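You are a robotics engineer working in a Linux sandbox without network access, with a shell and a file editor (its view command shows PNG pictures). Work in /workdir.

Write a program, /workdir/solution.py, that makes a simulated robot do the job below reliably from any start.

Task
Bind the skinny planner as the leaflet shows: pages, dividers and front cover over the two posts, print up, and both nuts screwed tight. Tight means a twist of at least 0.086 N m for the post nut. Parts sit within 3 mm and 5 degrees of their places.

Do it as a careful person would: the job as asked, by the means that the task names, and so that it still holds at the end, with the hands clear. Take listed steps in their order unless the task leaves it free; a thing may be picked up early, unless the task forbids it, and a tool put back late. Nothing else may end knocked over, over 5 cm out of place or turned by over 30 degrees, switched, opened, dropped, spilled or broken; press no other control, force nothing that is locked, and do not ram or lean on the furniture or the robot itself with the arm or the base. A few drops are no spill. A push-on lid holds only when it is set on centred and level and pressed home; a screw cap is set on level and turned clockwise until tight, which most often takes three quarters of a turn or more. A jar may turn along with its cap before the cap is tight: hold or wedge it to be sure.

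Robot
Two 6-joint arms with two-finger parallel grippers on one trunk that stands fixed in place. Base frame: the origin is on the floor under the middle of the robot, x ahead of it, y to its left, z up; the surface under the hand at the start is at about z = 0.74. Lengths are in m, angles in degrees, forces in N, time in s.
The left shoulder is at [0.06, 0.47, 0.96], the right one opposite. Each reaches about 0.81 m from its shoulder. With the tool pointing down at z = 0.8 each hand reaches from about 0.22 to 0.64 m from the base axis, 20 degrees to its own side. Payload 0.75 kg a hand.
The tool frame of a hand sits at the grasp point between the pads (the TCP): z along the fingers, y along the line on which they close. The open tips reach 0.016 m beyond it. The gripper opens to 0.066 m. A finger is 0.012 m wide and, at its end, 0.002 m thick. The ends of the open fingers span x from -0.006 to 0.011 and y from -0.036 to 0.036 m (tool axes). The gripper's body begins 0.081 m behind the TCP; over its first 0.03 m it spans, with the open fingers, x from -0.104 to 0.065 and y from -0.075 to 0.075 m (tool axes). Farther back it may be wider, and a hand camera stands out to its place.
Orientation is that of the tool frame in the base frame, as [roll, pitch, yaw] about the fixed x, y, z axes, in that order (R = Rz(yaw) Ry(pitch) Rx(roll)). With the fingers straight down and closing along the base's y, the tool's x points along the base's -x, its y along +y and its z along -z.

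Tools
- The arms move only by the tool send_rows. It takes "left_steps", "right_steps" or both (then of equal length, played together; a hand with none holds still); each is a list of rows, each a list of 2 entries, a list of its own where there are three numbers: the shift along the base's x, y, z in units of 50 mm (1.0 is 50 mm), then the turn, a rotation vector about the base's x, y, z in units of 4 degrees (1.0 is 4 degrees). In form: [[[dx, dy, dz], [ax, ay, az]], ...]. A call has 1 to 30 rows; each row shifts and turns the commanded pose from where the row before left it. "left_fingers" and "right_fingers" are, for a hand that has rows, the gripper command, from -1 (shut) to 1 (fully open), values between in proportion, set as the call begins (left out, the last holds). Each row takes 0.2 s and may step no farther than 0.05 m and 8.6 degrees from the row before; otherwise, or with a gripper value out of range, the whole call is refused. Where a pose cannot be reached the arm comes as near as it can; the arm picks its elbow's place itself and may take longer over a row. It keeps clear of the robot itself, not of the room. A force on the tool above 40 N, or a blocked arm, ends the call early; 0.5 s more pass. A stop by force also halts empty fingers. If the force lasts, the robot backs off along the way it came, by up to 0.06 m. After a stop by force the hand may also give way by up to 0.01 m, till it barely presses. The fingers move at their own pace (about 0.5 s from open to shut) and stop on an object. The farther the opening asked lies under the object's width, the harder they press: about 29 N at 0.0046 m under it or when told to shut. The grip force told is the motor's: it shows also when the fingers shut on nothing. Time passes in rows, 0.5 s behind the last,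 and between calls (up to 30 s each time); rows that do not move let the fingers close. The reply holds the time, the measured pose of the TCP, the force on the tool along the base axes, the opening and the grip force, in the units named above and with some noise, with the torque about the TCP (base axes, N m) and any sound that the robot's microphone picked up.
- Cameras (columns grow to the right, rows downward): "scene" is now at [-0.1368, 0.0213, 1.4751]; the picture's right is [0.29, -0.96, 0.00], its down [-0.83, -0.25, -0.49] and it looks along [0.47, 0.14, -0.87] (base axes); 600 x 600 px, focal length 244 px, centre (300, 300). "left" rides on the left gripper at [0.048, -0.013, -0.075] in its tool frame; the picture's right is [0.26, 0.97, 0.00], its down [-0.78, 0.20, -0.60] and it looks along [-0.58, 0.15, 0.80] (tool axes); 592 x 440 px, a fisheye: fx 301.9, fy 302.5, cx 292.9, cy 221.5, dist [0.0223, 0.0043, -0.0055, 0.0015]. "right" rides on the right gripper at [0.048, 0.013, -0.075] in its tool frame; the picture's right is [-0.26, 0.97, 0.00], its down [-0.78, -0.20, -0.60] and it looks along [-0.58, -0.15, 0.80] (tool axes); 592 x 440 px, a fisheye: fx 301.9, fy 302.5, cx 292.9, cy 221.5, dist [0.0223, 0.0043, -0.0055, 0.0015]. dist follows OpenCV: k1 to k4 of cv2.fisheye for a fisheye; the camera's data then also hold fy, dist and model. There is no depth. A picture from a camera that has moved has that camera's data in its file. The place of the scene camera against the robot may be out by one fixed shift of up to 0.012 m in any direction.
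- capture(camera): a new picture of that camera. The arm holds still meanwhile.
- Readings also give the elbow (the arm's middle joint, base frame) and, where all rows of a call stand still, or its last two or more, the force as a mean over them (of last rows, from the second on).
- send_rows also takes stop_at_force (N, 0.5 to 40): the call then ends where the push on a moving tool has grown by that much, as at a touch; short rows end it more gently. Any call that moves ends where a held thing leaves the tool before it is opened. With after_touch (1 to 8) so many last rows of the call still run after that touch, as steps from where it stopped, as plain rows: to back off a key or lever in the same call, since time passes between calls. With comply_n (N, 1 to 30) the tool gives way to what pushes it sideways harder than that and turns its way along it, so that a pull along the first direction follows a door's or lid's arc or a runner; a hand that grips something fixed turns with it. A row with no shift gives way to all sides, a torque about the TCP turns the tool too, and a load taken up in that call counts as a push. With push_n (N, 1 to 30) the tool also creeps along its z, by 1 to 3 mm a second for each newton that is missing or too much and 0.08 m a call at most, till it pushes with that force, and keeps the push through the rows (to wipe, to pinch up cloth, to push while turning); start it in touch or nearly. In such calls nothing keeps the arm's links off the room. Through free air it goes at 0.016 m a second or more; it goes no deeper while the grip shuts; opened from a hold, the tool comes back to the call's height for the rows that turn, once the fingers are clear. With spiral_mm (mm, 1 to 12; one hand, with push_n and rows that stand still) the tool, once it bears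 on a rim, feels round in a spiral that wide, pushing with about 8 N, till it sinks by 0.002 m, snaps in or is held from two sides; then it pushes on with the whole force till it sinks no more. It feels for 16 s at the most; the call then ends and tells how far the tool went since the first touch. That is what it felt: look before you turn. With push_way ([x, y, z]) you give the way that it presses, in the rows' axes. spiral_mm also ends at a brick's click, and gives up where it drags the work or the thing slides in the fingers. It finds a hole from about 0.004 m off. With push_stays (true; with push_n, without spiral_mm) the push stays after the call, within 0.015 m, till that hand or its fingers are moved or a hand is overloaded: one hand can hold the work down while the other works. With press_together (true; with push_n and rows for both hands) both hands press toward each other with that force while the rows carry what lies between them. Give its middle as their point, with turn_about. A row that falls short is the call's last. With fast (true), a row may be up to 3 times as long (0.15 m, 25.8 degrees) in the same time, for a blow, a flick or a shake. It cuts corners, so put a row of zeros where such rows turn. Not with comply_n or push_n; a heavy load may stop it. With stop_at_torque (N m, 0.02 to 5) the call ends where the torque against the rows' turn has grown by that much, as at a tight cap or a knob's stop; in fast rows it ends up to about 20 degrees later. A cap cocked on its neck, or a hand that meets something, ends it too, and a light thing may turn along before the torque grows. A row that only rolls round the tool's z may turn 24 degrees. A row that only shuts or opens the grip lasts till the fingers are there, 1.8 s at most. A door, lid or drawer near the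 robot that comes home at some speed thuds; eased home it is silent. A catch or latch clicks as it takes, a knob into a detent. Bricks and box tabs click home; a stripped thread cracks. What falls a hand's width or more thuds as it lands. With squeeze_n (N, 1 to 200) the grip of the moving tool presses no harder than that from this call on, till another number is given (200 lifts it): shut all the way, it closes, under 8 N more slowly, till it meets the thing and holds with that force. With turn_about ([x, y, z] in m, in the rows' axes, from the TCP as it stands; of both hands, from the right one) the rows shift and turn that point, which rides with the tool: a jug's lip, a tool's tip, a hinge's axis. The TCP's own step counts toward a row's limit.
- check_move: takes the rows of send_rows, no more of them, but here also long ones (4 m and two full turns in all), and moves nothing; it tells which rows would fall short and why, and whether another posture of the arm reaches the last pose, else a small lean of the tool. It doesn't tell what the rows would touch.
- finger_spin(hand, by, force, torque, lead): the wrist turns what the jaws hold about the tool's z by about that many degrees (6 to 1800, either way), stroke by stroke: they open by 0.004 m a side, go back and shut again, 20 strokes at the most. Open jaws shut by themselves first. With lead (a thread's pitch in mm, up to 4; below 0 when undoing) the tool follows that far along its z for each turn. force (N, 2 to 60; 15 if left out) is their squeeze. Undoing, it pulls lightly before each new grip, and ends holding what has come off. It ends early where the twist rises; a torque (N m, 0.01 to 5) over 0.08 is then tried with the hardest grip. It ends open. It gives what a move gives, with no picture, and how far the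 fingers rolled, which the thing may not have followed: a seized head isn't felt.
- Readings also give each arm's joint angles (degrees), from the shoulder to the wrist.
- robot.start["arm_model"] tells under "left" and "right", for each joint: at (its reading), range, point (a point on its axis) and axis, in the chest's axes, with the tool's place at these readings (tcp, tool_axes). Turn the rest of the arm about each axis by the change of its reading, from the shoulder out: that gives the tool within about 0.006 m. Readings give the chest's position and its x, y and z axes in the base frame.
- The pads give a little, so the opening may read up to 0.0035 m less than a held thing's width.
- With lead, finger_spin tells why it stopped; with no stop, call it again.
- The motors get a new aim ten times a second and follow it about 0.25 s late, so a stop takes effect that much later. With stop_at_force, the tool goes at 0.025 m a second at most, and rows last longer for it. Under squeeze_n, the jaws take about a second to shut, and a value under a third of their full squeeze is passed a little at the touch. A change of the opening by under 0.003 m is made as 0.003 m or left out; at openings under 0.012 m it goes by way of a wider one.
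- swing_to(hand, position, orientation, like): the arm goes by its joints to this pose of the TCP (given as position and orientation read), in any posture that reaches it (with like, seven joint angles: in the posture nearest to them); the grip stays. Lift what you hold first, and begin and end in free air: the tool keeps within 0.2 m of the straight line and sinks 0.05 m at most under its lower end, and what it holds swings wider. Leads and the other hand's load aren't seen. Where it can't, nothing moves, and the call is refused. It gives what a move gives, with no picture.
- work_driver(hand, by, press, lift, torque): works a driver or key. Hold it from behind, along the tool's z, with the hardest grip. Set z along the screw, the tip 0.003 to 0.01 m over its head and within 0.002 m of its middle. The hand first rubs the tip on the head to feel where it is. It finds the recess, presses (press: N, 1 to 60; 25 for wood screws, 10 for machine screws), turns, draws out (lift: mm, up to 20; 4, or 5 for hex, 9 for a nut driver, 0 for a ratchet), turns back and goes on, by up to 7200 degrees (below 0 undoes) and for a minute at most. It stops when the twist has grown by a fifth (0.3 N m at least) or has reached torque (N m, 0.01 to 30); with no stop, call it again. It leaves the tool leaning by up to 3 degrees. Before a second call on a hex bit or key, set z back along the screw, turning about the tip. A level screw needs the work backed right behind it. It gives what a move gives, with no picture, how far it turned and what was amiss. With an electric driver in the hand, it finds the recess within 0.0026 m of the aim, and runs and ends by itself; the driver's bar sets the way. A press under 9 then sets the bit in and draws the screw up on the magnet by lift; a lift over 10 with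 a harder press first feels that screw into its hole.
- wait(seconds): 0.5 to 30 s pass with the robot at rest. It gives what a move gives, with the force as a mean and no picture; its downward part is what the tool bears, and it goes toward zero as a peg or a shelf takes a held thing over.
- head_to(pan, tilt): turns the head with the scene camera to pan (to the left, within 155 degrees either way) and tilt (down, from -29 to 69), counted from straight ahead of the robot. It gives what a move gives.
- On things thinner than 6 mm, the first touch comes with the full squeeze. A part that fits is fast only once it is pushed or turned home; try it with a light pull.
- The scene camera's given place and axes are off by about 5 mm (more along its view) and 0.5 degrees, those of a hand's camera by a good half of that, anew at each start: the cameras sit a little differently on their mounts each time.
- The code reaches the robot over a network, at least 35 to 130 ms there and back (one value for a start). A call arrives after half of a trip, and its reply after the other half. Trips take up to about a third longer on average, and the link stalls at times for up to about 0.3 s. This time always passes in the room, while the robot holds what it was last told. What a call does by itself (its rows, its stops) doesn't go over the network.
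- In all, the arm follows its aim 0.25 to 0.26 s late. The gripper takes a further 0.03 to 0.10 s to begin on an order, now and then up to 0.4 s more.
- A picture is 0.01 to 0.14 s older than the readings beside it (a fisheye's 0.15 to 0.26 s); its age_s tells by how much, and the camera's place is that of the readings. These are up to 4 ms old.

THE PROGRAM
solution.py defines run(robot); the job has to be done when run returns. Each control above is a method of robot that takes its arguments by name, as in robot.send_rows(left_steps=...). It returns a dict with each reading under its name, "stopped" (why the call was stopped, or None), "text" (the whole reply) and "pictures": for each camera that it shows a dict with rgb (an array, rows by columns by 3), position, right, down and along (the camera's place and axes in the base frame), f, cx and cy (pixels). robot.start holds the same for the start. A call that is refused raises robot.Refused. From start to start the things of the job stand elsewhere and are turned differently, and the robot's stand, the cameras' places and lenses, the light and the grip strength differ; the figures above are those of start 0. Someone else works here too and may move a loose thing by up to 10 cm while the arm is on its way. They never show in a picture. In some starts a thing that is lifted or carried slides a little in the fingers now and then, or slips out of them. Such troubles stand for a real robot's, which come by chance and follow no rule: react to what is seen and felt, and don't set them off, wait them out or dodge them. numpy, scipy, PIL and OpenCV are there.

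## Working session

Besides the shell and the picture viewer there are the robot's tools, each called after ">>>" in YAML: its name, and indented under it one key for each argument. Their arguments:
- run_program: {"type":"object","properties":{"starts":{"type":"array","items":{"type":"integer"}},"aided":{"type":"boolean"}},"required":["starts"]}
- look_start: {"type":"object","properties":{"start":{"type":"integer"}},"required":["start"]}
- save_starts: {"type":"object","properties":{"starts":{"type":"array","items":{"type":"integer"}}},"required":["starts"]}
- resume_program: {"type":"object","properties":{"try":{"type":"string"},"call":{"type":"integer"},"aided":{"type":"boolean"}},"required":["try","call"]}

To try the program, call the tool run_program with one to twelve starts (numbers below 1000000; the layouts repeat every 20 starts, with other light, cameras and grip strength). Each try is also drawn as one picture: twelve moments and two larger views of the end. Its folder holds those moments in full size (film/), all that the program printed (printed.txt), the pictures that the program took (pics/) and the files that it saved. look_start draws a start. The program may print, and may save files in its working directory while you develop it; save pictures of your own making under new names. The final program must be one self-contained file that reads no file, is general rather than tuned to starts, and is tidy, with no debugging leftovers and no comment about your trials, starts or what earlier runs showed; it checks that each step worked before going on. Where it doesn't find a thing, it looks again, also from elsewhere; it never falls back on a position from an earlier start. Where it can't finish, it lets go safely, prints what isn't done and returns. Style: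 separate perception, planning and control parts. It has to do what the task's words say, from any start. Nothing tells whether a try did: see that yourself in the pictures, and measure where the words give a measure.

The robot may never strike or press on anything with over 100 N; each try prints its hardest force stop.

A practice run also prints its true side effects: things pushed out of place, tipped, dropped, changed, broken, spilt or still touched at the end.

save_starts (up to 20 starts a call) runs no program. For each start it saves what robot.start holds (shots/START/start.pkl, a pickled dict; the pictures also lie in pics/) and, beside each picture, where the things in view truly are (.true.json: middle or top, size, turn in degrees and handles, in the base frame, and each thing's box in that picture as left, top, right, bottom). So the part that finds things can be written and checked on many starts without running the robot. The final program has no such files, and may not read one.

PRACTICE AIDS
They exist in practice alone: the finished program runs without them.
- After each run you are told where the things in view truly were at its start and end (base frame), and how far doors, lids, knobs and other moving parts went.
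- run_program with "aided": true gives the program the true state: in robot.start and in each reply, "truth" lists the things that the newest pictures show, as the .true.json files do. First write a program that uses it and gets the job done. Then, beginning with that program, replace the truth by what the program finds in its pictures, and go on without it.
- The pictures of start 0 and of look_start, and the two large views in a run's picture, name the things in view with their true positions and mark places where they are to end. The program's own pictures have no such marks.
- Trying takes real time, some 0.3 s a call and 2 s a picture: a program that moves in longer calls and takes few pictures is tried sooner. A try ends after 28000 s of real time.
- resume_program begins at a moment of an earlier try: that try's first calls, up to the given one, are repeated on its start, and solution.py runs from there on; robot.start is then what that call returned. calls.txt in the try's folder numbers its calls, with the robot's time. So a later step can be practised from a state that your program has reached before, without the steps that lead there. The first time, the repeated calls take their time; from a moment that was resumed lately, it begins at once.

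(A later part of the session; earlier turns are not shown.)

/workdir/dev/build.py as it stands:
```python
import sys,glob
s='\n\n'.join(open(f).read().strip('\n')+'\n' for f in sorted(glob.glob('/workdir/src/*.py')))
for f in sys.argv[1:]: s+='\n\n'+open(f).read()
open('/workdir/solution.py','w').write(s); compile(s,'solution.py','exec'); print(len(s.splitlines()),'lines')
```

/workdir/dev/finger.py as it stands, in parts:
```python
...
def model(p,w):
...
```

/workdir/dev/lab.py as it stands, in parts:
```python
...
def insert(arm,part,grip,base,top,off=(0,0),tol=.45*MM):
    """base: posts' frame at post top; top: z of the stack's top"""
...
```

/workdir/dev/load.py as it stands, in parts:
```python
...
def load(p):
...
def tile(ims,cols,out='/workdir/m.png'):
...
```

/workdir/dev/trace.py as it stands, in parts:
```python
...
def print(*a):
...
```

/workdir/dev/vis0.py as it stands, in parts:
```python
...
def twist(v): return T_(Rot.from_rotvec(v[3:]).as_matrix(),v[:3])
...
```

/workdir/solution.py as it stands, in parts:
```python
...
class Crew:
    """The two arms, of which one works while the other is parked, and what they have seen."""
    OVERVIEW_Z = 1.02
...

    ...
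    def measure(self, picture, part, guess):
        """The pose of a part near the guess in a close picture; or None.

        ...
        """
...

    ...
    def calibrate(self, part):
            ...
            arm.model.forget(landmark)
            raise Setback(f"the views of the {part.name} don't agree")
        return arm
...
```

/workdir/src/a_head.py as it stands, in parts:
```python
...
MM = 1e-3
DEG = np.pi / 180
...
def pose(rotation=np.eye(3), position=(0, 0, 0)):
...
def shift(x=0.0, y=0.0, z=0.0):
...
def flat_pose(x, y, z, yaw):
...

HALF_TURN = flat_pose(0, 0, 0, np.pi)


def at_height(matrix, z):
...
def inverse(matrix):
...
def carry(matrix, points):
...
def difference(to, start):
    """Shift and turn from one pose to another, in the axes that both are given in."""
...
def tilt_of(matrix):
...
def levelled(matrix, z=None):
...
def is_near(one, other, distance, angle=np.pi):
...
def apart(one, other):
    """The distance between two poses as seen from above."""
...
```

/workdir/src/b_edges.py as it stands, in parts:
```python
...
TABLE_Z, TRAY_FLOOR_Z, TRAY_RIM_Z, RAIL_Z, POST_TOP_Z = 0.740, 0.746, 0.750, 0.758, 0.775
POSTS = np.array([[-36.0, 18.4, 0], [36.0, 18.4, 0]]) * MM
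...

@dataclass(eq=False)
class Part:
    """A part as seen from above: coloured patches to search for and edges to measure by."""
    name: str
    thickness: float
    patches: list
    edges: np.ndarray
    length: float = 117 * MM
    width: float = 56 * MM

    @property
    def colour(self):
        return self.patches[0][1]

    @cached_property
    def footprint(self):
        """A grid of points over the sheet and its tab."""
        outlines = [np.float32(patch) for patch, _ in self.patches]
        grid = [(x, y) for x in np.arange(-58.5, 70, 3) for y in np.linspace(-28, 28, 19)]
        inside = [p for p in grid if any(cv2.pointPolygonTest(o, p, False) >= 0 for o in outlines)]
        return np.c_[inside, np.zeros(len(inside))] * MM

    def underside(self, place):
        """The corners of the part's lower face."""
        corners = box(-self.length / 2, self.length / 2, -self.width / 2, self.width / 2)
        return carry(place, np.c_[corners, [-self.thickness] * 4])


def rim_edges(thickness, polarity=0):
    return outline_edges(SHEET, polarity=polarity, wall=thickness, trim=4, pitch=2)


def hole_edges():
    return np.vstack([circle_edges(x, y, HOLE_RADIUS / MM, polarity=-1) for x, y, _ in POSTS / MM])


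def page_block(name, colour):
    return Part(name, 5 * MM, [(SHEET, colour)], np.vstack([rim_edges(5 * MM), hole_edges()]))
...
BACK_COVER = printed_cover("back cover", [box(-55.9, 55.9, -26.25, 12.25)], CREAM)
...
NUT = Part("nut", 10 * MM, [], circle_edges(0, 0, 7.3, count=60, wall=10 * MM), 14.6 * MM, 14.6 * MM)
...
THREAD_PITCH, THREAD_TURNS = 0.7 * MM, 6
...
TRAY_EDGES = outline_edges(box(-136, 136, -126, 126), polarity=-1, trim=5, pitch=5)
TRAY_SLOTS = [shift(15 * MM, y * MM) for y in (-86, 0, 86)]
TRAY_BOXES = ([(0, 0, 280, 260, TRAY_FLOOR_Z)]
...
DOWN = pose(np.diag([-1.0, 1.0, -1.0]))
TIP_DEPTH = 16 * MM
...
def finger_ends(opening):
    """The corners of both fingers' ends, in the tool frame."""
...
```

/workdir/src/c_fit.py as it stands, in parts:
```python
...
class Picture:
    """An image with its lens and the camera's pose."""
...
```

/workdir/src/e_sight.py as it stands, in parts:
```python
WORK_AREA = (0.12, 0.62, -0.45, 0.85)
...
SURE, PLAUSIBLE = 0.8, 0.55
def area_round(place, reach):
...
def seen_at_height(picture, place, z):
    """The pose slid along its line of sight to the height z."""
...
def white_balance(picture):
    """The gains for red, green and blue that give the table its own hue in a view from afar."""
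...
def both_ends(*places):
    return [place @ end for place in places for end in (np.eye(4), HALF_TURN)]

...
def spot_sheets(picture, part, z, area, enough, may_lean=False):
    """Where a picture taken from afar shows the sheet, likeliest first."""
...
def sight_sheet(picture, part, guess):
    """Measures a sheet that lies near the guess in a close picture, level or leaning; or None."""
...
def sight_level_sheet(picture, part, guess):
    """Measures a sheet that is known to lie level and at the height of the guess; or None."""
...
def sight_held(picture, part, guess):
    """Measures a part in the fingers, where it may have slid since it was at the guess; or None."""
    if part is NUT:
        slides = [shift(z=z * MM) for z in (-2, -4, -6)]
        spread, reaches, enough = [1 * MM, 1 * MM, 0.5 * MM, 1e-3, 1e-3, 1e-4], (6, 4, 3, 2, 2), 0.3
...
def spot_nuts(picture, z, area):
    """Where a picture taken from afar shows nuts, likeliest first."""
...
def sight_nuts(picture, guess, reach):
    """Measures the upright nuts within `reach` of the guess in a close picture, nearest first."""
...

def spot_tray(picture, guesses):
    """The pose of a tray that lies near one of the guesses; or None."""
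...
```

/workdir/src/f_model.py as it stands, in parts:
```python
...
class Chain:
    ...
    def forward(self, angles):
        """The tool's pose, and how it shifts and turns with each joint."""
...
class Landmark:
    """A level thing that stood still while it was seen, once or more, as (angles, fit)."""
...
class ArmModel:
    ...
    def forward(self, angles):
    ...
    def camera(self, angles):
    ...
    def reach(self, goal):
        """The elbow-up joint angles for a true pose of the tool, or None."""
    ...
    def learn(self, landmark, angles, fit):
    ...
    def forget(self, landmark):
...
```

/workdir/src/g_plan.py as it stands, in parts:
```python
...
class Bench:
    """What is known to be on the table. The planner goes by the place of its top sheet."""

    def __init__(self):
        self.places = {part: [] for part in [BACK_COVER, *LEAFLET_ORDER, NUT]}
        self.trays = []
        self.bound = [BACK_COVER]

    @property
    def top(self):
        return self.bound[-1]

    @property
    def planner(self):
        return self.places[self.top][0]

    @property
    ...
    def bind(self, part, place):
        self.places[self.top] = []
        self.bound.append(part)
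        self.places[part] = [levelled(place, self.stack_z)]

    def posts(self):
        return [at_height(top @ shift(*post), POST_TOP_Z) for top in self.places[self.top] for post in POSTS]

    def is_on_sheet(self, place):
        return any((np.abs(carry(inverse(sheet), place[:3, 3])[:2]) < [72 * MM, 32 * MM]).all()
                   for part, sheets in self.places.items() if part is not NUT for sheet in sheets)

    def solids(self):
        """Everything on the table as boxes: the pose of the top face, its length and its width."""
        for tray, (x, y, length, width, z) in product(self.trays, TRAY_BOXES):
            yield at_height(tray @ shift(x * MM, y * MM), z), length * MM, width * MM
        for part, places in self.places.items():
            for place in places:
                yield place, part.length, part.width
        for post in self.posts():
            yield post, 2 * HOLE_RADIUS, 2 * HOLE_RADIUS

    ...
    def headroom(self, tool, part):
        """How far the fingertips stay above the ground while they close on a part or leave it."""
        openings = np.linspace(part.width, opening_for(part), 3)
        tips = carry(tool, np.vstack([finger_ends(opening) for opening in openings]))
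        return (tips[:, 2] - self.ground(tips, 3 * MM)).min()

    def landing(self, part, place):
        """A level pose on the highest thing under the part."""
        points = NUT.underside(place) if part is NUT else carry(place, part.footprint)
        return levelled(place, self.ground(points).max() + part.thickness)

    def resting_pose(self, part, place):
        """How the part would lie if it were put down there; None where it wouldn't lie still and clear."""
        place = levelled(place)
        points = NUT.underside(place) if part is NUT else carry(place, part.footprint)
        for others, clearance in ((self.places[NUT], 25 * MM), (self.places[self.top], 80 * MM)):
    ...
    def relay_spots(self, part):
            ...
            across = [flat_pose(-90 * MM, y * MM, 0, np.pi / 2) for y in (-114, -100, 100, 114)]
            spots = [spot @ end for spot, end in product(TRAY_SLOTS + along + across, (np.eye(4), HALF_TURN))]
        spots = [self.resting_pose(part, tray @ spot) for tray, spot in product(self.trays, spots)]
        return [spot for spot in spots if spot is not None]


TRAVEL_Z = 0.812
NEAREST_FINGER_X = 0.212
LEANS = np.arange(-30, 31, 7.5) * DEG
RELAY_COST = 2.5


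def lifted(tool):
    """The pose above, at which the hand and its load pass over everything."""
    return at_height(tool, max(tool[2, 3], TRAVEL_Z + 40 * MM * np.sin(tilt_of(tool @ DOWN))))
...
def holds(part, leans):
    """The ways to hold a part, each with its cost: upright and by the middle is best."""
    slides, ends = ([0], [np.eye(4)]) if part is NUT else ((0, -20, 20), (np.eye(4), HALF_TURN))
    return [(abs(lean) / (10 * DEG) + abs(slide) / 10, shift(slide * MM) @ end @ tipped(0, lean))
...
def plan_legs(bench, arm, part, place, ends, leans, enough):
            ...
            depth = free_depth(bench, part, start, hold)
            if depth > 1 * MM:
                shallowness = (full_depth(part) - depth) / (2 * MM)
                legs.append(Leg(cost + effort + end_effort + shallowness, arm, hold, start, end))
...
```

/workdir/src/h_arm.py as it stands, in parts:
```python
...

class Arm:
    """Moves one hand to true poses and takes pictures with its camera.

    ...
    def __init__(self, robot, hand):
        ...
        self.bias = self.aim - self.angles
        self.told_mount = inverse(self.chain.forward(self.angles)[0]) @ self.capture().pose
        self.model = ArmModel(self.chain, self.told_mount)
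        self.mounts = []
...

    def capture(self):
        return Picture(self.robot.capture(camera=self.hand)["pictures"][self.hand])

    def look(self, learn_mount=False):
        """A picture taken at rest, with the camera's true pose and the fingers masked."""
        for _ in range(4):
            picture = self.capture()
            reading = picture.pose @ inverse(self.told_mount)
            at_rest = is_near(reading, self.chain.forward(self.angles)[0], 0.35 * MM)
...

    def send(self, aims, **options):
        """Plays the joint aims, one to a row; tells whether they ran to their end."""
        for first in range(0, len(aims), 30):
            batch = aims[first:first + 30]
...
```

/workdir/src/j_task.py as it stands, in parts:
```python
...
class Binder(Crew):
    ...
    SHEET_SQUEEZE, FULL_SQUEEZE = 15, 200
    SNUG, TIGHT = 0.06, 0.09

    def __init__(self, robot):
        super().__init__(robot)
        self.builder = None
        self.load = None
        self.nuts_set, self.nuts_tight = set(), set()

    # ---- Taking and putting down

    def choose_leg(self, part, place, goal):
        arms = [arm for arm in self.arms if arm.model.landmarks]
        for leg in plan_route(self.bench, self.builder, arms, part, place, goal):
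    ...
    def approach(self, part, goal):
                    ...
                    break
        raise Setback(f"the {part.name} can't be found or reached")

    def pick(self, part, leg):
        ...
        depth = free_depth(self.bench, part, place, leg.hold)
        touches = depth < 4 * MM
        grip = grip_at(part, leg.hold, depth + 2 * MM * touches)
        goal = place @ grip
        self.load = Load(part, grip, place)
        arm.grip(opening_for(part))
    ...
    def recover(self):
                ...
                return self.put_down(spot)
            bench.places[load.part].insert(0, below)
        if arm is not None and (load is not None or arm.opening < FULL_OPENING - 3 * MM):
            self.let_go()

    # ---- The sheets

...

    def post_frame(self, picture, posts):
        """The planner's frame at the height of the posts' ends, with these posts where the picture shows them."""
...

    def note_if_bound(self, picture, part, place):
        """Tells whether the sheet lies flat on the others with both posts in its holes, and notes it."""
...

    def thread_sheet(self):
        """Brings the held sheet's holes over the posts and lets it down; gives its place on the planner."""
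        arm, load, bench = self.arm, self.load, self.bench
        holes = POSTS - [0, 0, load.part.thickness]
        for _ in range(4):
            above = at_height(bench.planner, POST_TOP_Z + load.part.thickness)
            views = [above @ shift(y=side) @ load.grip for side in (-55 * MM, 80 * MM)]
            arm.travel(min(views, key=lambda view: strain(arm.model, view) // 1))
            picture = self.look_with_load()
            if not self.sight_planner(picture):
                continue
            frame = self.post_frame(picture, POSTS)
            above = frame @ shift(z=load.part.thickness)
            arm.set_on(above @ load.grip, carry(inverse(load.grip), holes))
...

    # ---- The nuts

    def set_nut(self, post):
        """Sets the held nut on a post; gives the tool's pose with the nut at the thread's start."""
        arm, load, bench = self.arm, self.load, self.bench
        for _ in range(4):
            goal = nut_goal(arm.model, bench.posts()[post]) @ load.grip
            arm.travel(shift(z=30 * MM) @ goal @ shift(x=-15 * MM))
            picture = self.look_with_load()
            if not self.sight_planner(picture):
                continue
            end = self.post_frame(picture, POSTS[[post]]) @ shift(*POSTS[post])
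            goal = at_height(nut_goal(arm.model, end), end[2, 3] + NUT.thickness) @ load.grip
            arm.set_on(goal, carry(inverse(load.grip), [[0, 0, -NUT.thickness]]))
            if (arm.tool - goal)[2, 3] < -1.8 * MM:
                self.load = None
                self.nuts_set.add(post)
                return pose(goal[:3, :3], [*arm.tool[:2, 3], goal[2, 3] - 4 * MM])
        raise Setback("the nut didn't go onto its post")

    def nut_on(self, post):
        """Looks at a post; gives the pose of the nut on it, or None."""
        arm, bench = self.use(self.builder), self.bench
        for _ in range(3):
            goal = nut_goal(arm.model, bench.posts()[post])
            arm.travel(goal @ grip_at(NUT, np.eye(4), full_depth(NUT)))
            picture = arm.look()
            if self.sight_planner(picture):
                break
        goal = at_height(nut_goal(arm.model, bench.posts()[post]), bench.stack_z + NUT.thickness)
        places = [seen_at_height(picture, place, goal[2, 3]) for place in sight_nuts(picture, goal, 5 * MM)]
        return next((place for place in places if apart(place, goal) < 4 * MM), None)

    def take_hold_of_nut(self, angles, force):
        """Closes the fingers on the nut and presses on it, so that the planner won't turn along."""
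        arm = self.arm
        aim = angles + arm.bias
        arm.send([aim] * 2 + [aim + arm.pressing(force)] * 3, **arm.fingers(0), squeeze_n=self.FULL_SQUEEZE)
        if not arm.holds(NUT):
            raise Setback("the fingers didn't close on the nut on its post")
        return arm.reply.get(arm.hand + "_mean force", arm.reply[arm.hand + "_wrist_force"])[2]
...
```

```bash
cd /workdir && python - <<'E'
def sub(f,a,b):
    s=open(f).read(); assert s.count(a)==1,(f,a,s.count(a))
    open(f,'w').write(s.replace(a,b))
g='src/g_plan.py'
sub(g,'''    """What is known to be on the table. The planner goes by the place of its top sheet."""

    def __init__(self):
        self.places = {part: [] for part in [BACK_COVER, *LEAFLET_ORDER, NUT]}
        self.trays = []
        self.bound = [BACK_COVER]

    @property
    def top(self):
        return self.bound[-1]

    @property
    def planner(self):
        return self.places[self.top][0]
''','''    """What is known to be on the table: loose parts, trays, and the planner, by its top sheet's pose."""

    def __init__(self):
        self.places = {part: [] for part in [*LEAFLET_ORDER, NUT]}
        self.trays = []
        self.planner = None
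        self.bound = [BACK_COVER]

    @property
    def top(self):
        return self.bound[-1]
''')
sub(g,'''        self.places[self.top] = []
        self.bound.append(part)
        self.places[part] = [levelled(place, self.stack_z)]

    def posts(self):
        return [at_height(top @ shift(*post), POST_TOP_Z) for top in self.places[self.top] for post in POSTS]

    def is_on_sheet(self, place):
        return any((np.abs(carry(inverse(sheet), place[:3, 3])[:2]) < [72 * MM, 32 * MM]).all()
                   for part, sheets in self.places.items() if part is not NUT for sheet in sheets)
''','''        self.bound.append(part)
        self.places[part] = []
        self.planner = levelled(place, self.stack_z)

    def note_tray(self, tray):
        self.trays = [other for other in self.trays if apart(other, tray) > 0.2] + [tray]

    def posts(self):
        return [at_height(self.planner @ shift(*post), POST_TOP_Z) for post in POSTS]

    def is_on_sheet(self, points):
        """Whether any of the points lies over a loose sheet."""
        return any((np.abs(carry(inverse(sheet), points)[:, :2]) < [70 * MM, 32 * MM]).all(1).any()
                   for part in LEAFLET_ORDER for sheet in self.places[part])
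''')
sub(g,'''                yield place, part.length, part.width
        for post''','''                yield place, part.length, part.width
        yield self.planner, self.top.length, self.top.width
        for post''')
sub(g,'''        openings = np.linspace(part.width, opening_for(part), 3)
        tips = carry(tool, np.vstack([finger_ends(opening) for opening in openings]))
        return (tips[:, 2] - self.ground(tips, 3 * MM)).min()
''','''        tips = [carry(tool, finger_ends(opening)) for opening in np.linspace(part.width, opening_for(part), 3)]
        return (np.tile(tips[0][:, 2], 3) - self.ground(np.vstack(tips), 3 * MM)).min()

    def bears(self, tool, opening):
        """Whether the ground would stop the fingertips before the tool got there."""
        tips = carry(tool, finger_ends(opening))
        return (tips[:, 2] < self.ground(tips)).any()
''')
sub(g,'''        points = NUT.underside(place) if part is NUT else carry(place, part.footprint)
        for others, clearance in ((self.places[NUT], 25 * MM), (self.places[self.top], 80 * MM)):
            if any(np.linalg.norm(points[:, :2] - other[:2, 3], axis=1).min() < clearance for other in others):
                return None
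''','''        points = NUT.underside(place) if part is NUT else carry(place, part.footprint)
        for others, clearance in ((self.places[NUT], 25 * MM), ([self.planner], 80 * MM)):
            if any(np.linalg.norm(points[:, :2] - other[:2, 3], axis=1).min() < clearance for other in others):
                return None
        if self.is_on_sheet(points[np.linalg.norm(points[:, :2] - place[:2, 3], axis=1) < 30 * MM]):
            return None
''')
sub(g,'''        return [spot for spot in spots if spot is not None]

''','''        return [spot for spot in spots if spot is not None]

    def turning_point(self, place):
        """The point nearest to a place at which the planner can be turned without meeting anything."""
        point = np.minimum(place[:3, 3], [FARTHEST_SLIDE_X - 70 * MM, np.inf, np.inf])
        for tray in self.trays:
            x, y, z = carry(inverse(tray), point)
            point = carry(tray, [x, np.sign(y) * max(abs(y), TRAY_SIDE + 90 * MM), z])
        return point

''')
sub(g,'''TRAVEL_Z = 0.812
NEAREST_FINGER_X = 0.212
''','''TRAVEL_Z = 0.816
NEAREST_FINGER_X, NEAREST_POST_X, FARTHEST_SLIDE_X = 0.212, 0.28, 0.49
WEDGE_GAP, WEDGE_ANGLE = 5 * MM, 8 * DEG
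''')
sub(g,'''((0, -20, 20), (np.eye(4), HALF_TURN))''','''((0, -20, 20, -36, 36), ENDS)''')
sub(g,'''product(TRAY_SLOTS + along + across, (np.eye(4), HALF_TURN))]''','''product(TRAY_SLOTS + along + across, ENDS)]''')
sub(g,'''            if depth > 1 * MM:
''','''            if depth > 0:
''')
s=open(g).read()
s+='''

@dataclass
class Slide:
    """A way of sliding the planner over the table: the tool's pose in its frame, and its poses."""
    cost: float
    grip: np.ndarray
    way: list


def wedges(bench, model, post):
    """Yields, each with its cost, poses in which the planner can't turn along with this post's nut.

    The corner that is farthest from the post then swings against the side of a tray.
    """
    for tray, side, along in product(bench.trays, ENDS, np.arange(-80, 81, 20) * MM):
        wall = at_height(tray @ side @ shift(along, TRAY_SIDE + WEDGE_GAP), bench.stack_z)
        place = wall @ flat_pose(0, 0, 0, -WEDGE_ANGLE) @ shift(-bench.top.length / 2, bench.top.width / 2) @ ENDS[post]
        end = at_height(place @ shift(*POSTS[post]), POST_TOP_Z)
        faces_planner = (inverse(wall) @ bench.planner)[1, 3] > -20 * MM
        if faces_planner and end[0, 3] > NEAREST_POST_X and bench.top.underside(place)[:, 0].max() < FARTHEST_SLIDE_X:
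            yield abs(along) / (40 * MM) + 2 * strain(model, nut_goal(model, end) @ DOWN), place


def plan_slides(bench, model, goals):
    """The ways to slide the planner to one of the goals, given with their costs; best first."""
    slides, start = [], bench.planner
    for (cost, goal), end in product(goals, ENDS):
        grip, point = grip_at(bench.top, end, 12 * MM), bench.turning_point(goal)
        way = [start, pose(start[:3, :3], point), pose(goal[:3, :3], point), goal]
        cost += np.mean([strain(model, place @ grip) for place in way]) + apart(start, goal) / 0.15
        if cost < np.inf:
            rolls = np.abs(np.diff([model.reach(place @ grip)[5] for place in way]))
            if rolls.max() < np.pi:
                slides.append(Slide(cost + 0.4 * rolls.sum(), grip, way))
    return sorted(slides, key=lambda slide: slide.cost)
'''
open(g,'w').write(s)
sub('src/a_head.py','''HALF_TURN = flat_pose(0, 0, 0, np.pi)
''','''ENDS = (np.eye(4), flat_pose(0, 0, 0, np.pi))
''')
sub('src/e_sight.py','''    return [place @ end for place in places for end in (np.eye(4), HALF_TURN)]''','''    return [place @ end for place, end in product(places, ENDS)]''')
sub('src/b_edges.py','''TRAY_SLOTS = [''','''TRAY_SIDE = 130 * MM
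TRAY_SLOTS = [''')
h='src/h_arm.py'
sub(h,'''        self.told_mount = inverse(self.chain.forward(self.angles)[0]) @ self.capture().pose
''','''        picture = take_picture(robot, hand)
        self.gains = white_balance(picture)
        self.told_mount = inverse(self.chain.forward(self.angles)[0]) @ picture.pose
''')
sub(h,'''    def capture(self):
        return Picture(self.robot.capture(camera=self.hand)["pictures"][self.hand])

''','')
sub(h,'''            picture = self.capture()
''','''            picture = take_picture(self.robot, self.hand, self.gains)
''')
sub(h,'''class Arm:
''','''def take_picture(robot, camera, gains=1.0):
    return Picture(robot.capture(camera=camera)["pictures"][camera], gains)


class Arm:
''')
sub(h,'''    def send(self, aims, **options):
        """Plays the joint aims, one to a row; tells whether they ran to their end."""
''','''    def short_steps(self, aims):
        """The aims, with more between them where a row would go too far. A mere roll may go farther."""
        steps = []
        for start, to in zip([self.aim, *aims], aims):
            step = difference(self.chain.forward(to)[0], self.chain.forward(start)[0])
            most = 23 * DEG if np.allclose(to[:5], start[:5], 0, 1e-7) else 7.5 * DEG
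            count = 1 + int(max(np.linalg.norm(step[:3]) / (45 * MM), np.linalg.norm(step[3:]) / most))
            steps += list(np.linspace(start, to, count + 1)[1:])
        return steps

    def send(self, aims, **options):
        """Plays the joint aims, one to a row; tells whether they ran to their end."""
        aims = self.short_steps(aims)
''')
E
cat > src/i_find.py <<'E'
# ======================================================================================
# Control: finding things with both arms
# ======================================================================================

class Crew:
    """The two arms, of which one works while the other is parked, and what they have seen."""
    OVERVIEW_Z = 1.02
    SWEEP = [shift(x, y) for x, y in product((0.34, 0.46), (0.25, 0.0, 0.5, -0.25, 0.7))]
    CALIBRATION_VIEWS = [(0, 0, 0.84, 0), (0.02, 0.03, 0.816, 70), (0.02, -0.03, 0.816, -70), (0.03, 0, 0.816, 0)]

    def __init__(self, robot):
        self.robot = robot
        self.arms = [Arm(robot, hand) for hand in ("left", "right")]
        self.scene_gains = white_balance(Picture(robot.start["pictures"]["scene"]))
        self.at_work = list(self.arms)
        self.arm = None
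        self.bench = Bench()
        self.lost_at = {}

    def park(self, but=None):
        for arm in [arm for arm in self.at_work if arm is not but]:
            arm.travel(flat_pose(0.27, 0.85 * arm.chain.shoulder[1, 3], 0.97, 0) @ DOWN)
            self.at_work.remove(arm)

    def use(self, arm):
        self.park(but=arm)
        self.arm, self.at_work = arm, [arm]
        return arm

    def look_from(self, view, arm=None):
        """A picture with the tool at a pose, by the nearer arm if none is given; None if it's out of reach."""
        arm = arm or min(self.arms, key=lambda arm: apart(view, arm.chain.shoulder))
        if strain(arm.model, view) == np.inf or not self.use(arm).accepts(lifted(arm.tool), view):
            return None
        arm.travel(view)
        return arm.look(learn_mount=not arm.model.landmarks)

    def overview(self, centre):
        return self.look_from(flat_pose(max(centre[0, 3] - 0.085, 0.26), centre[1, 3], self.OVERVIEW_Z, 0) @ DOWN)

    def spot(self, picture, part, area):
        """Places where a picture from afar seems to show the part, other than those known."""
        bench = self.bench
        if part is not NUT:
            return spot_sheets(picture, part, bench.usual_height(part), area, PLAUSIBLE, part is not bench.top)
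        return [place for place in spot_nuts(picture, bench.usual_height(NUT), area)
                if all(apart(place, other) > 20 * MM for other in bench.places[NUT] + bench.posts())]

    def survey(self, centre):
        """Notes the sheets that lie round a place, their tray and the nut in it."""
        picture, bench, area = self.overview(centre), self.bench, area_round(centre, 0.24)
        if picture is None:
            return
        for part in LEAFLET_ORDER:
            if not bench.places[part] and part not in bench.bound:
                bench.places[part] = spot_sheets(picture, part, bench.usual_height(part), area, SURE)[:1]
        sheets = [place for part in LEAFLET_ORDER for place in bench.places[part] if apart(place, centre) < 0.2]
        tray = spot_tray(picture, [sheet @ inverse(slot) for sheet, slot in product([centre, *sheets], TRAY_SLOTS)])
        if tray is not None:
            bench.note_tray(tray)
            nuts = [place for place in self.spot(picture, NUT, area) if apart(place, tray) < 0.17]
            bench.places[NUT] += [place for place in nuts if bench.resting_pose(NUT, place) is not None][:1]

    def sight_tray(self, arm, guess):
        """Measures a tray from above its side that faces the planner, and tells whether it did."""
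        side = np.sign((inverse(guess) @ self.bench.planner)[1, 3])
        guesses = [guess @ flat_pose(x * MM, y * MM, 0, 0) for x, y in product((0, -20, 20), repeat=2)]
        for x, y, yaw in ((0, 0.13, 75), (-0.05, 0.15, 55), (0, 0.19, 90)):
            view = at_height(guess @ flat_pose(x, side * y, 0, -side * yaw * DEG), self.OVERVIEW_Z - 0.03)
            picture = self.look_from(view @ DOWN, arm)
            tray = None if picture is None else spot_tray(picture, guesses)
            if tray is not None:
                self.bench.note_tray(tray)
                return True
        return False

    def learn_from(self, picture, fit, z):
        """Lets the arm learn from a sheet that lies level at a known height; gives the sheet's pose."""
        arm = self.arm
        if not arm.model.landmarks or tilt_of(fit.place) > 1.5 * DEG or abs(fit.place[2, 3] - z) > 3 * MM:
            return fit.place
        landmark = Landmark(levelled(fit.place, z), z)
        arm.model.learn(landmark, arm.angles, fit)
        picture.pose = arm.model.camera(arm.angles)
        return landmark.place

    def measure(self, picture, part, guess):
        """The pose of a part near the guess in a close picture; or None."""
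        bench = self.bench
        if part is not NUT:
            fit = sight_sheet(picture, part, guess)
            return None if fit is None else self.learn_from(picture, fit, bench.usual_height(part))
        for place in sight_nuts(picture, guess, 0.11):
            if all(apart(place, post) > 10 * MM for post in bench.posts()):
                z = bench.ground(place[None, :3, 3])[0] + NUT.thickness
                return seen_at_height(picture, place, z) if abs(z - place[2, 3]) < 5 * MM else place
        return None

    def inspect(self, part, guess):
        picture = self.look_from(flat_pose(max(guess[0, 3] + 0.01, 0.25), guess[1, 3], 0.84, 0) @ DOWN)
        return None if picture is None else self.measure(picture, part, guess)

    def look_round(self, part, centre):
        """Yields the places of a part that an overview hints at and a close look bears out."""
        picture = self.overview(centre)
        for guess in [] if picture is None else self.spot(picture, part, area_round(centre, 0.2))[:2]:
            place = self.inspect(part, guess)
            if place is not None:
                yield place

    def hunt(self, part):
        """Yields the places of a part that may be anywhere, beginning with the head camera's hints."""
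        self.park()
        scene = take_picture(self.robot, "scene", self.scene_gains)
        for centre in self.spot(scene, part, WORK_AREA)[:2] + self.SWEEP:
            yield from self.look_round(part, centre)

    def whereabouts(self, part):
        """Yields places of a loose part: near where it was lost, where it was seen, then anywhere."""
        if part in self.lost_at:
            yield from self.look_round(part, self.lost_at.pop(part))
        known = self.bench.places[part]
        while known:
            place = known.pop(0)
            yield place
            yield from self.look_round(part, place)
        yield from self.hunt(part)

    def find(self, part):
        for place in self.hunt(part):
            return levelled(place, self.bench.usual_height(part))
        raise Setback(f"the {part.name} can't be found")

    def calibrate(self, part):
        """Finds a sheet and learns the errors of the arm next to it from several views; gives its pose."""
        place = self.find(part)
        arm, landmark = self.arm, Landmark(place, place[2, 3])
        for x, y, z, yaw in self.CALIBRATION_VIEWS:
            view = at_height(shift(x, y) @ flat_pose(*landmark.place[:3, 3], yaw * DEG), z) @ DOWN
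            if strain(arm.model, view) < np.inf and arm.accepts(view):
                arm.travel(view)
                fit = sight_sheet(arm.look(learn_mount=True), part, landmark.place)
                if fit is not None:
                    arm.model.learn(landmark, arm.angles, fit)
        if len(landmark.sightings) < 2 or arm.model.worst_miss(landmark) > 1.5 * MM:
            arm.model.forget(landmark)
            raise Setback(f"the views of the {part.name} don't agree")
        return landmark.place
E
python - <<'E'
import pickle
st=pickle.load(open('/workdir/shots/0/start.pkl','rb')); print(st['pictures'].keys(), st['pictures']['scene'].keys())
E
```

```text
dict_keys(['scene', 'right', 'left']) dict_keys(['position', 'right', 'down', 'along', 'f', 'cx', 'cy', 'age_s', 'rgb'])
```

```bash
cd /workdir && python - <<'E'
def sub(f,a,b):
    s=open(f).read(); assert s.count(a)==1,(f,a,s.count(a))
    open(f,'w').write(s.replace(a,b))
def between(f,a,b,new):
    s=open(f).read(); i=s.index(a); j=s.index(b,i) if b else len(s)
    open(f,'w').write(s[:i]+new+s[j:])
j='src/j_task.py'
sub(j,'''    SNUG, TIGHT = 0.06, 0.09

    def __init__(self, robot):
        super().__init__(robot)
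        self.builder = None
        self.load = None
        self.nuts_set, self.nuts_tight = set(), set()
''','''    SNUG, TIGHT = 0.06, 0.09
    PLANNER_VIEWS = [shift(-25 * MM, -85 * MM), shift(-10 * MM, 70 * MM)]

    def __init__(self, robot):
        super().__init__(robot)
        self.builder = None
        self.load = None
        self.home = None
        self.is_planner_lost = False
        self.wedges = {}
        self.nuts_set, self.nuts_tight = set(), set()
''')
sub(j,'''        touches = depth < 4 * MM
        grip = grip_at(part, leg.hold, depth + 2 * MM * touches)
        goal = place @ grip
''','''        grip, deeper = (grip_at(part, leg.hold, depth + more) for more in (0, 2 * MM))
        touches = depth < 4 * MM and self.bench.bears(place @ deeper, opening_for(part))
        grip = deeper if touches else grip
        goal = place @ grip
''')
sub(j,'''        if part is NUT:
            arm.settle(''','''        if part is NUT or (depth < 4 * MM and not touches):
            arm.settle(''')
sub(j,'''            bench.places[load.part].insert(0, below)
''','''            self.lost_at[load.part] = below
''')
between(j,'    # ---- The sheets','    def post_frame','''    # ---- The planner

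    def sight_planner(self, picture):
        """Measures the planner anew, and tells whether the picture shows it about where it was."""
        bench, known = self.bench, self.bench.planner
        fit = sight_level_sheet(picture, bench.top, known)
        if fit is None or fit.support < SURE:
            moved = sight_sheet(picture, bench.top, known)
            if moved is not None and moved.support > SURE and tilt_of(moved.place) < 3 * DEG:
                fit = fit if is_near(moved.place @ ENDS[1], known, 8 * MM, 8 * DEG) else moved
        self.is_planner_lost = fit is None
        if fit is not None:
            bench.planner = levelled(self.learn_from(picture, fit, bench.stack_z))
        return fit is not None and is_near(bench.planner, known, 12 * MM, 6 * DEG)

    def find_planner_if_lost(self):
        if self.is_planner_lost:
            self.is_planner_lost = False
            self.bench.planner = self.find(self.bench.top)

''')
between(j,'    def note_if_bound','    def note_if_bound','''    def choose_slide(self, goals):
        arm = self.use(self.builder)
        for slide in plan_slides(self.bench, arm.model, goals)[:12]:
            tools = [place @ slide.grip for place in slide.way]
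            if arm.accepts(lifted(tools[0]), *tools):
                return slide
        raise Setback("there's no way to slide the planner")

    def slide_planner(self, goals):
        """Takes the planner by its sides and slides it to the best of the goals; gives that goal."""
        arm, bench = self.use(self.builder), self.bench
        for _ in range(3):
            slide = self.choose_slide(goals)
            arm.travel(bench.planner @ slide.grip)
            if self.sight_planner(arm.look()):
                break
        else:
            raise Setback("the planner isn't where it was")
        arm.move(shift(z=14 * MM) @ bench.planner @ slide.grip, pace=8 * MM)
        arm.move(bench.planner @ slide.grip, pace=3 * MM, rest=1, trust=0.0)
        arm.grip(0, squeeze_n=self.SHEET_SQUEEZE)
        if not arm.holds(bench.top):
            raise Setback("the fingers didn't close on the planner")
        try:
            for place, pace in zip(slide.way[1:], (10 * MM, 10 * MM, 5 * MM)):
                arm.move(at_height(place, bench.stack_z) @ slide.grip, pace=pace, rest=2, trust=0.5)
        finally:
            bench.planner = levelled(arm.tool @ inverse(slide.grip), bench.stack_z)
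        self.let_go()
        if not self.sight_planner(arm.look()) or not is_near(bench.planner, slide.way[-1], 10 * MM, 6 * DEG):
            raise Setback("the planner didn't get to where it was slid")
        return slide.way[-1]

    # ---- The sheets

''')
between(j,'    def thread_sheet','            frame = self.post_frame(picture, POSTS)','''    def thread_sheet(self):
        """Brings the held sheet's holes over the posts and lets it down onto the planner."""
        arm, load, bench = self.arm, self.load, self.bench
        holes, blind_looks = POSTS - [0, 0, load.part.thickness], 0
        for _ in range(5):
            tool = at_height(bench.planner, POST_TOP_Z + load.part.thickness) @ load.grip
            views = [tool @ view for view in self.PLANNER_VIEWS if strain(arm.model, tool @ view) < np.inf] or [tool]
            arm.travel(views[blind_looks % len(views)])
            picture = self.look_with_load()
            if not self.sight_planner(picture):
                blind_looks += self.is_planner_lost
                continue
''')
sub(j,'''        bench = self.bench
        if not bench.places[bench.top]:
            self.find(bench.top)
        if not self.fetch(part,''','''        bench = self.bench
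        self.find_planner_if_lost()
        if not self.fetch(part,''')
between(j,'    # ---- The nuts',None,'''    # ---- The nuts

    def is_wedged(self, post):
        return post in self.wedges and is_near(self.bench.planner, self.wedges[post], 15 * MM, 10 * DEG)

    def wedge_planner(self, post):
        """Slides the planner to a tray that keeps it from turning along with this post's nut."""
        bench, model = self.bench, self.builder.model
        goal = self.choose_slide(wedges(bench, model, post, bench.trays)).way[-1]
        tray = self.sight_tray(self.builder, min(bench.trays, key=lambda tray: apart(tray, goal)))
        self.wedges = {post: self.slide_planner(wedges(bench, model, post, [tray]))}

    def set_nut(self, post):
        """Sets the held nut on a post; gives the tool's pose with the nut at the thread's start."""
        arm, load, bench = self.arm, self.load, self.bench
        for attempt in range(5):
            goal = nut_goal(arm.model, bench.posts()[post]) @ load.grip
            arm.travel(self.view_of_post(post, goal, attempt))
            picture = self.look_with_load()
            if not self.sight_planner(picture):
                continue
            if not self.is_wedged(post):
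                raise Setback("the planner has left its place by the tray")
            end = self.post_frame(picture, POSTS[[post]]) @ shift(*POSTS[post])
            goal = at_height(nut_goal(arm.model, end), end[2, 3] + NUT.thickness) @ load.grip
            arm.set_on(goal, carry(inverse(load.grip), [[0, 0, -NUT.thickness]]))
            if (arm.tool - goal)[2, 3] < -1.8 * MM:
                self.load = None
                self.nuts_set.add(post)
                return pose(goal[:3, :3], [*arm.tool[:2, 3], goal[2, 3] - 4 * MM])
        raise Setback("the nut didn't go onto its post")

    def view_of_post(self, post, tool, attempt):
        """A pose above the tool's from which the camera sees a post and most of the planner."""
        centre = self.bench.planner[:2, 3] * 0.4 + self.bench.posts()[post][:2, 3] * 0.6
        above = pose(tool[:3, :3], [*centre, TRAVEL_Z + (10 + 15 * (attempt % 2)) * MM])
        return above @ shift(x=-25 * MM)

    def nut_on(self, post):
        """Looks at a post; gives the pose of the nut on it, or None."""
        arm, bench = self.use(self.builder), self.bench
        for attempt in range(3):
            arm.travel(self.view_of_post(post, nut_goal(arm.model, bench.posts()[post]) @ DOWN, attempt))
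            picture = arm.look()
            if self.sight_planner(picture):
                goal = nut_goal(arm.model, bench.posts()[post])
                return sight_nut_on_post(picture, at_height(goal, bench.planner[2, 3] + NUT.thickness))
        raise Setback("the planner isn't where it was")

    def reach_for_nut(self, place):
        """Brings the open fingers round a nut that is on its post; gives the tool's pose."""
        arm, tool = self.arm, place @ grip_at(NUT, np.eye(4), 6 * MM)
        arm.grip(opening_for(NUT))
        arm.move(lifted(tool), shift(z=14 * MM) @ tool, pace=8 * MM)
        arm.settle(arm.angles_for(tool), lambda: is_near(arm.tool, tool, 1.3 * MM))
        return tool

    def take_hold_of_nut(self, angles, force):
        """Closes the fingers on the nut and presses it down with about that force."""
        arm = self.arm
        aim = angles + arm.bias
        arm.send([aim] * 2 + [aim + arm.pressing(force)] * 3, **arm.fingers(0), squeeze_n=self.FULL_SQUEEZE)
        if not arm.holds(NUT):
            raise Setback("the fingers didn't close on the nut on its post")

    def turn_nut(self, by, step, torque):
        """Turns clockwise till the twist has grown by `torque`; gives the angle and whether it has."""
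        arm = self.arm
        start, count = arm.angles[5], int(np.ceil(by / step))
        aims = [arm.aim - Arm.WRIST * by * min(row / count, 1) for row in range(1, count + 3)]
        if not arm.send(aims, stop_at_torque=torque) and "torque" not in str(arm.reply["stopped"]):
            raise Setback(f"the turning of the nut was cut short ({arm.reply['stopped']})")
        return start - arm.angles[5], bool(arm.reply["stopped"])

    def wind_back(self, held, angles):
        """Eases off the nut at the angles `held`, opens, and turns the wrist back to `angles`."""
        arm = self.arm
        ahead = Arm.WRIST * (arm.angles - angles)
        arm.send([held + arm.bias + Arm.WRIST * (arm.angles - held)])
        shares = np.linspace(1, 0, int(abs(ahead[5]) / (22.5 * DEG)) + 3)
        arm.send([arm.aim] + [angles + arm.bias + share * ahead for share in shares], **arm.fingers(25 * MM))
        arm.bias += 0.3 * (angles - arm.angles) * (1 - Arm.WRIST)

    def screw_down(self, tool, turns):
        """Turns the nut stroke by stroke, slowly near the end of its turns, till it twice bears the full twist."""
        arm = self.arm
        angles = arm.angles_for(tool)
        regrip = arm.angles_for(at_height(tool, self.bench.stack_z + 4 * MM + TIP_DEPTH))
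        left, press, stopped, stops = turns * 2 * np.pi, 10, False, 0
        while left > -2 * np.pi and stops < 6:
            self.take_hold_of_nut(angles, press)
            is_quick = left > 370 * DEG and not stopped
            stroke = (270 * DEG, 22.5 * DEG, self.SNUG) if is_quick else (90 * DEG, 5 * DEG, self.TIGHT)
            was_stopped, (turned, stopped) = stopped, self.turn_nut(*stroke)
            self.wind_back(angles, regrip)
            if was_stopped and stopped and turned < 35 * DEG:
                return True
            angles, press, left, stops = regrip, 6, left - turned, stops + stopped
        return False

    def fit_nut(self, post):
        bench = self.bench
        self.find_planner_if_lost()
        place = self.nut_on(post) if post in self.nuts_set else None
        if not self.is_wedged(post):
            self.wedge_planner(post)
            place = None if place is None else self.nut_on(post)
        if place is None:
            self.fetch(NUT, nut_goal(self.builder.model, bench.posts()[post]))
            is_tight = self.screw_down(self.set_nut(post), THREAD_TURNS)
        else:
            is_tight = self.screw_down(self.reach_for_nut(place), self.gap_under(place) / THREAD_PITCH)
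        self.let_go()
        place = self.nut_on(post)
        if not is_tight or place is None or self.gap_under(place) > 2.5 * MM:
            raise Setback("the nut doesn't sit tight on its post")
        self.nuts_tight.add(post)

    def gap_under(self, nut):
        return max(0, nut[2, 3] - NUT.thickness - self.bench.planner[2, 3])

    # ---- The whole job

    def meet_planner(self):
        """Finds the back cover. The arm next to it will build the planner."""
        self.bench.planner = self.home = self.calibrate(BACK_COVER)
        self.builder = self.arm

    def meet_sheet(self, part):
        """Finds a sheet that hasn't been seen yet, and what lies round it."""
        if not self.bench.places[part]:
            self.bench.places[part] = [self.calibrate(part)]
            self.survey(self.bench.places[part][0])

    def slide_home(self):
        if self.wedges:
            self.find_planner_if_lost()
            self.slide_planner([(0, at_height(self.home, self.bench.stack_z))])

    def persist(self, attempts, step, *arguments):
        """Tries a step till it works, and tells whether it did."""
        for _ in range(attempts):
            try:
                self.recover()
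                step(*arguments)
                return True
            except (Setback, self.robot.Refused) as setback:
                print(f"Setback: {setback}.")
        return False

    def work(self):
        steps = [(self.meet_planner,)]
        steps += [(step, part) for step in (self.meet_sheet, self.bind_sheet) for part in LEAFLET_ORDER]
        steps += [(self.fit_nut, post) for post in range(len(POSTS))]
        if all(self.persist(self.ATTEMPTS, *step) for step in steps):
            self.persist(2, self.slide_home)
        self.persist(self.ATTEMPTS, self.park)

    def undone(self):
        sheets = [f"the {part.name} not bound" for part in LEAFLET_ORDER if part not in self.bench.bound]
        return sheets + [f"nut {post + 1} not tight" for post in range(len(POSTS)) if post not in self.nuts_tight]


def run(robot):
    binder = Binder(robot)
    binder.work()
    undone = binder.undone()
    print("Not done: " + ", ".join(undone) + "." if undone else "The planner is bound and both nuts are tight.")
''')
g='src/g_plan.py'
between(g,'def wedges(','def plan_slides','''def wedges(bench, model, post, trays):
    """Poses in which the planner can't turn along with this post's nut, each with its cost.

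    The corner that is farthest from the post then swings against the side of a tray.
    """
    found = []
    from_corner = flat_pose(0, 0, 0, -WEDGE_ANGLE) @ shift(-bench.top.length / 2, bench.top.width / 2) @ ENDS[post]
    for tray, side, along in product(trays, ENDS, np.arange(-80, 81, 20) * MM):
        wall = at_height(tray @ side @ shift(along, TRAY_SIDE + WEDGE_GAP), bench.stack_z)
        place = wall @ from_corner
        end = at_height(place @ shift(*POSTS[post]), POST_TOP_Z)
        faces_planner = (inverse(wall) @ bench.planner)[1, 3] > -20 * MM
        if faces_planner and end[0, 3] > NEAREST_POST_X and bench.top.underside(place)[:, 0].max() < FARTHEST_SLIDE_X:
            found.append((abs(along) / (40 * MM) + 2 * strain(model, nut_goal(model, end) @ DOWN), place))
    return found


''')
i='src/i_find.py'
sub(i,'''        """Measures a tray from above its side that faces the planner, and tells whether it did."""''','''        """Measures a tray from above the side that faces the planner; gives the best pose known."""''')
sub(i,'''                self.bench.note_tray(tray)
                return True
        return False
''','''                self.bench.note_tray(tray)
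                return tray
        return guess
''')
sub('src/e_sight.py','''def spot_tray(''','''def sight_nut_on_post(picture, seat):
    """The pose of a nut on the post that goes through `seat`, at the height where it's seen; or None."""
    for place in sight_nuts(picture, seat, 5 * MM):
        places = [seen_at_height(picture, place, seat[2, 3] + rise) for rise in np.arange(-2, 10, 0.25) * MM]
        place = min(places, key=lambda place: apart(place, seat))
        if apart(place, seat) < 2.5 * MM:
            return place
    return None


def spot_tray(''')
E
sed -n '/def approach/,/def pick/p' src/j_task.py; python dev/build.py
```

```text
    def approach(self, part, goal):
        """Brings a hand above the part, ready for the next leg of its way; gives that leg and the picture."""
        for place in self.whereabouts(part):
            for is_measured in (False, True, True, True):
                leg = self.choose_leg(part, place, goal)
                if leg is None:
                    place = None if is_measured else self.inspect(part, place)
                else:
                    leg.arm.travel(leg.start @ grip_at(part, leg.hold, full_depth(part)))
                    picture = leg.arm.look()
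                    place = self.measure(picture, part, leg.start)
                    if place is not None and is_near(place, leg.start, 10 * MM, 5 * DEG):
                        leg.start = place
                        return leg, picture
                if place is None:
                    break
        raise Setback(f"the {part.name} can't be found or reached")

    def pick(self, part, leg):
1895 lines
```

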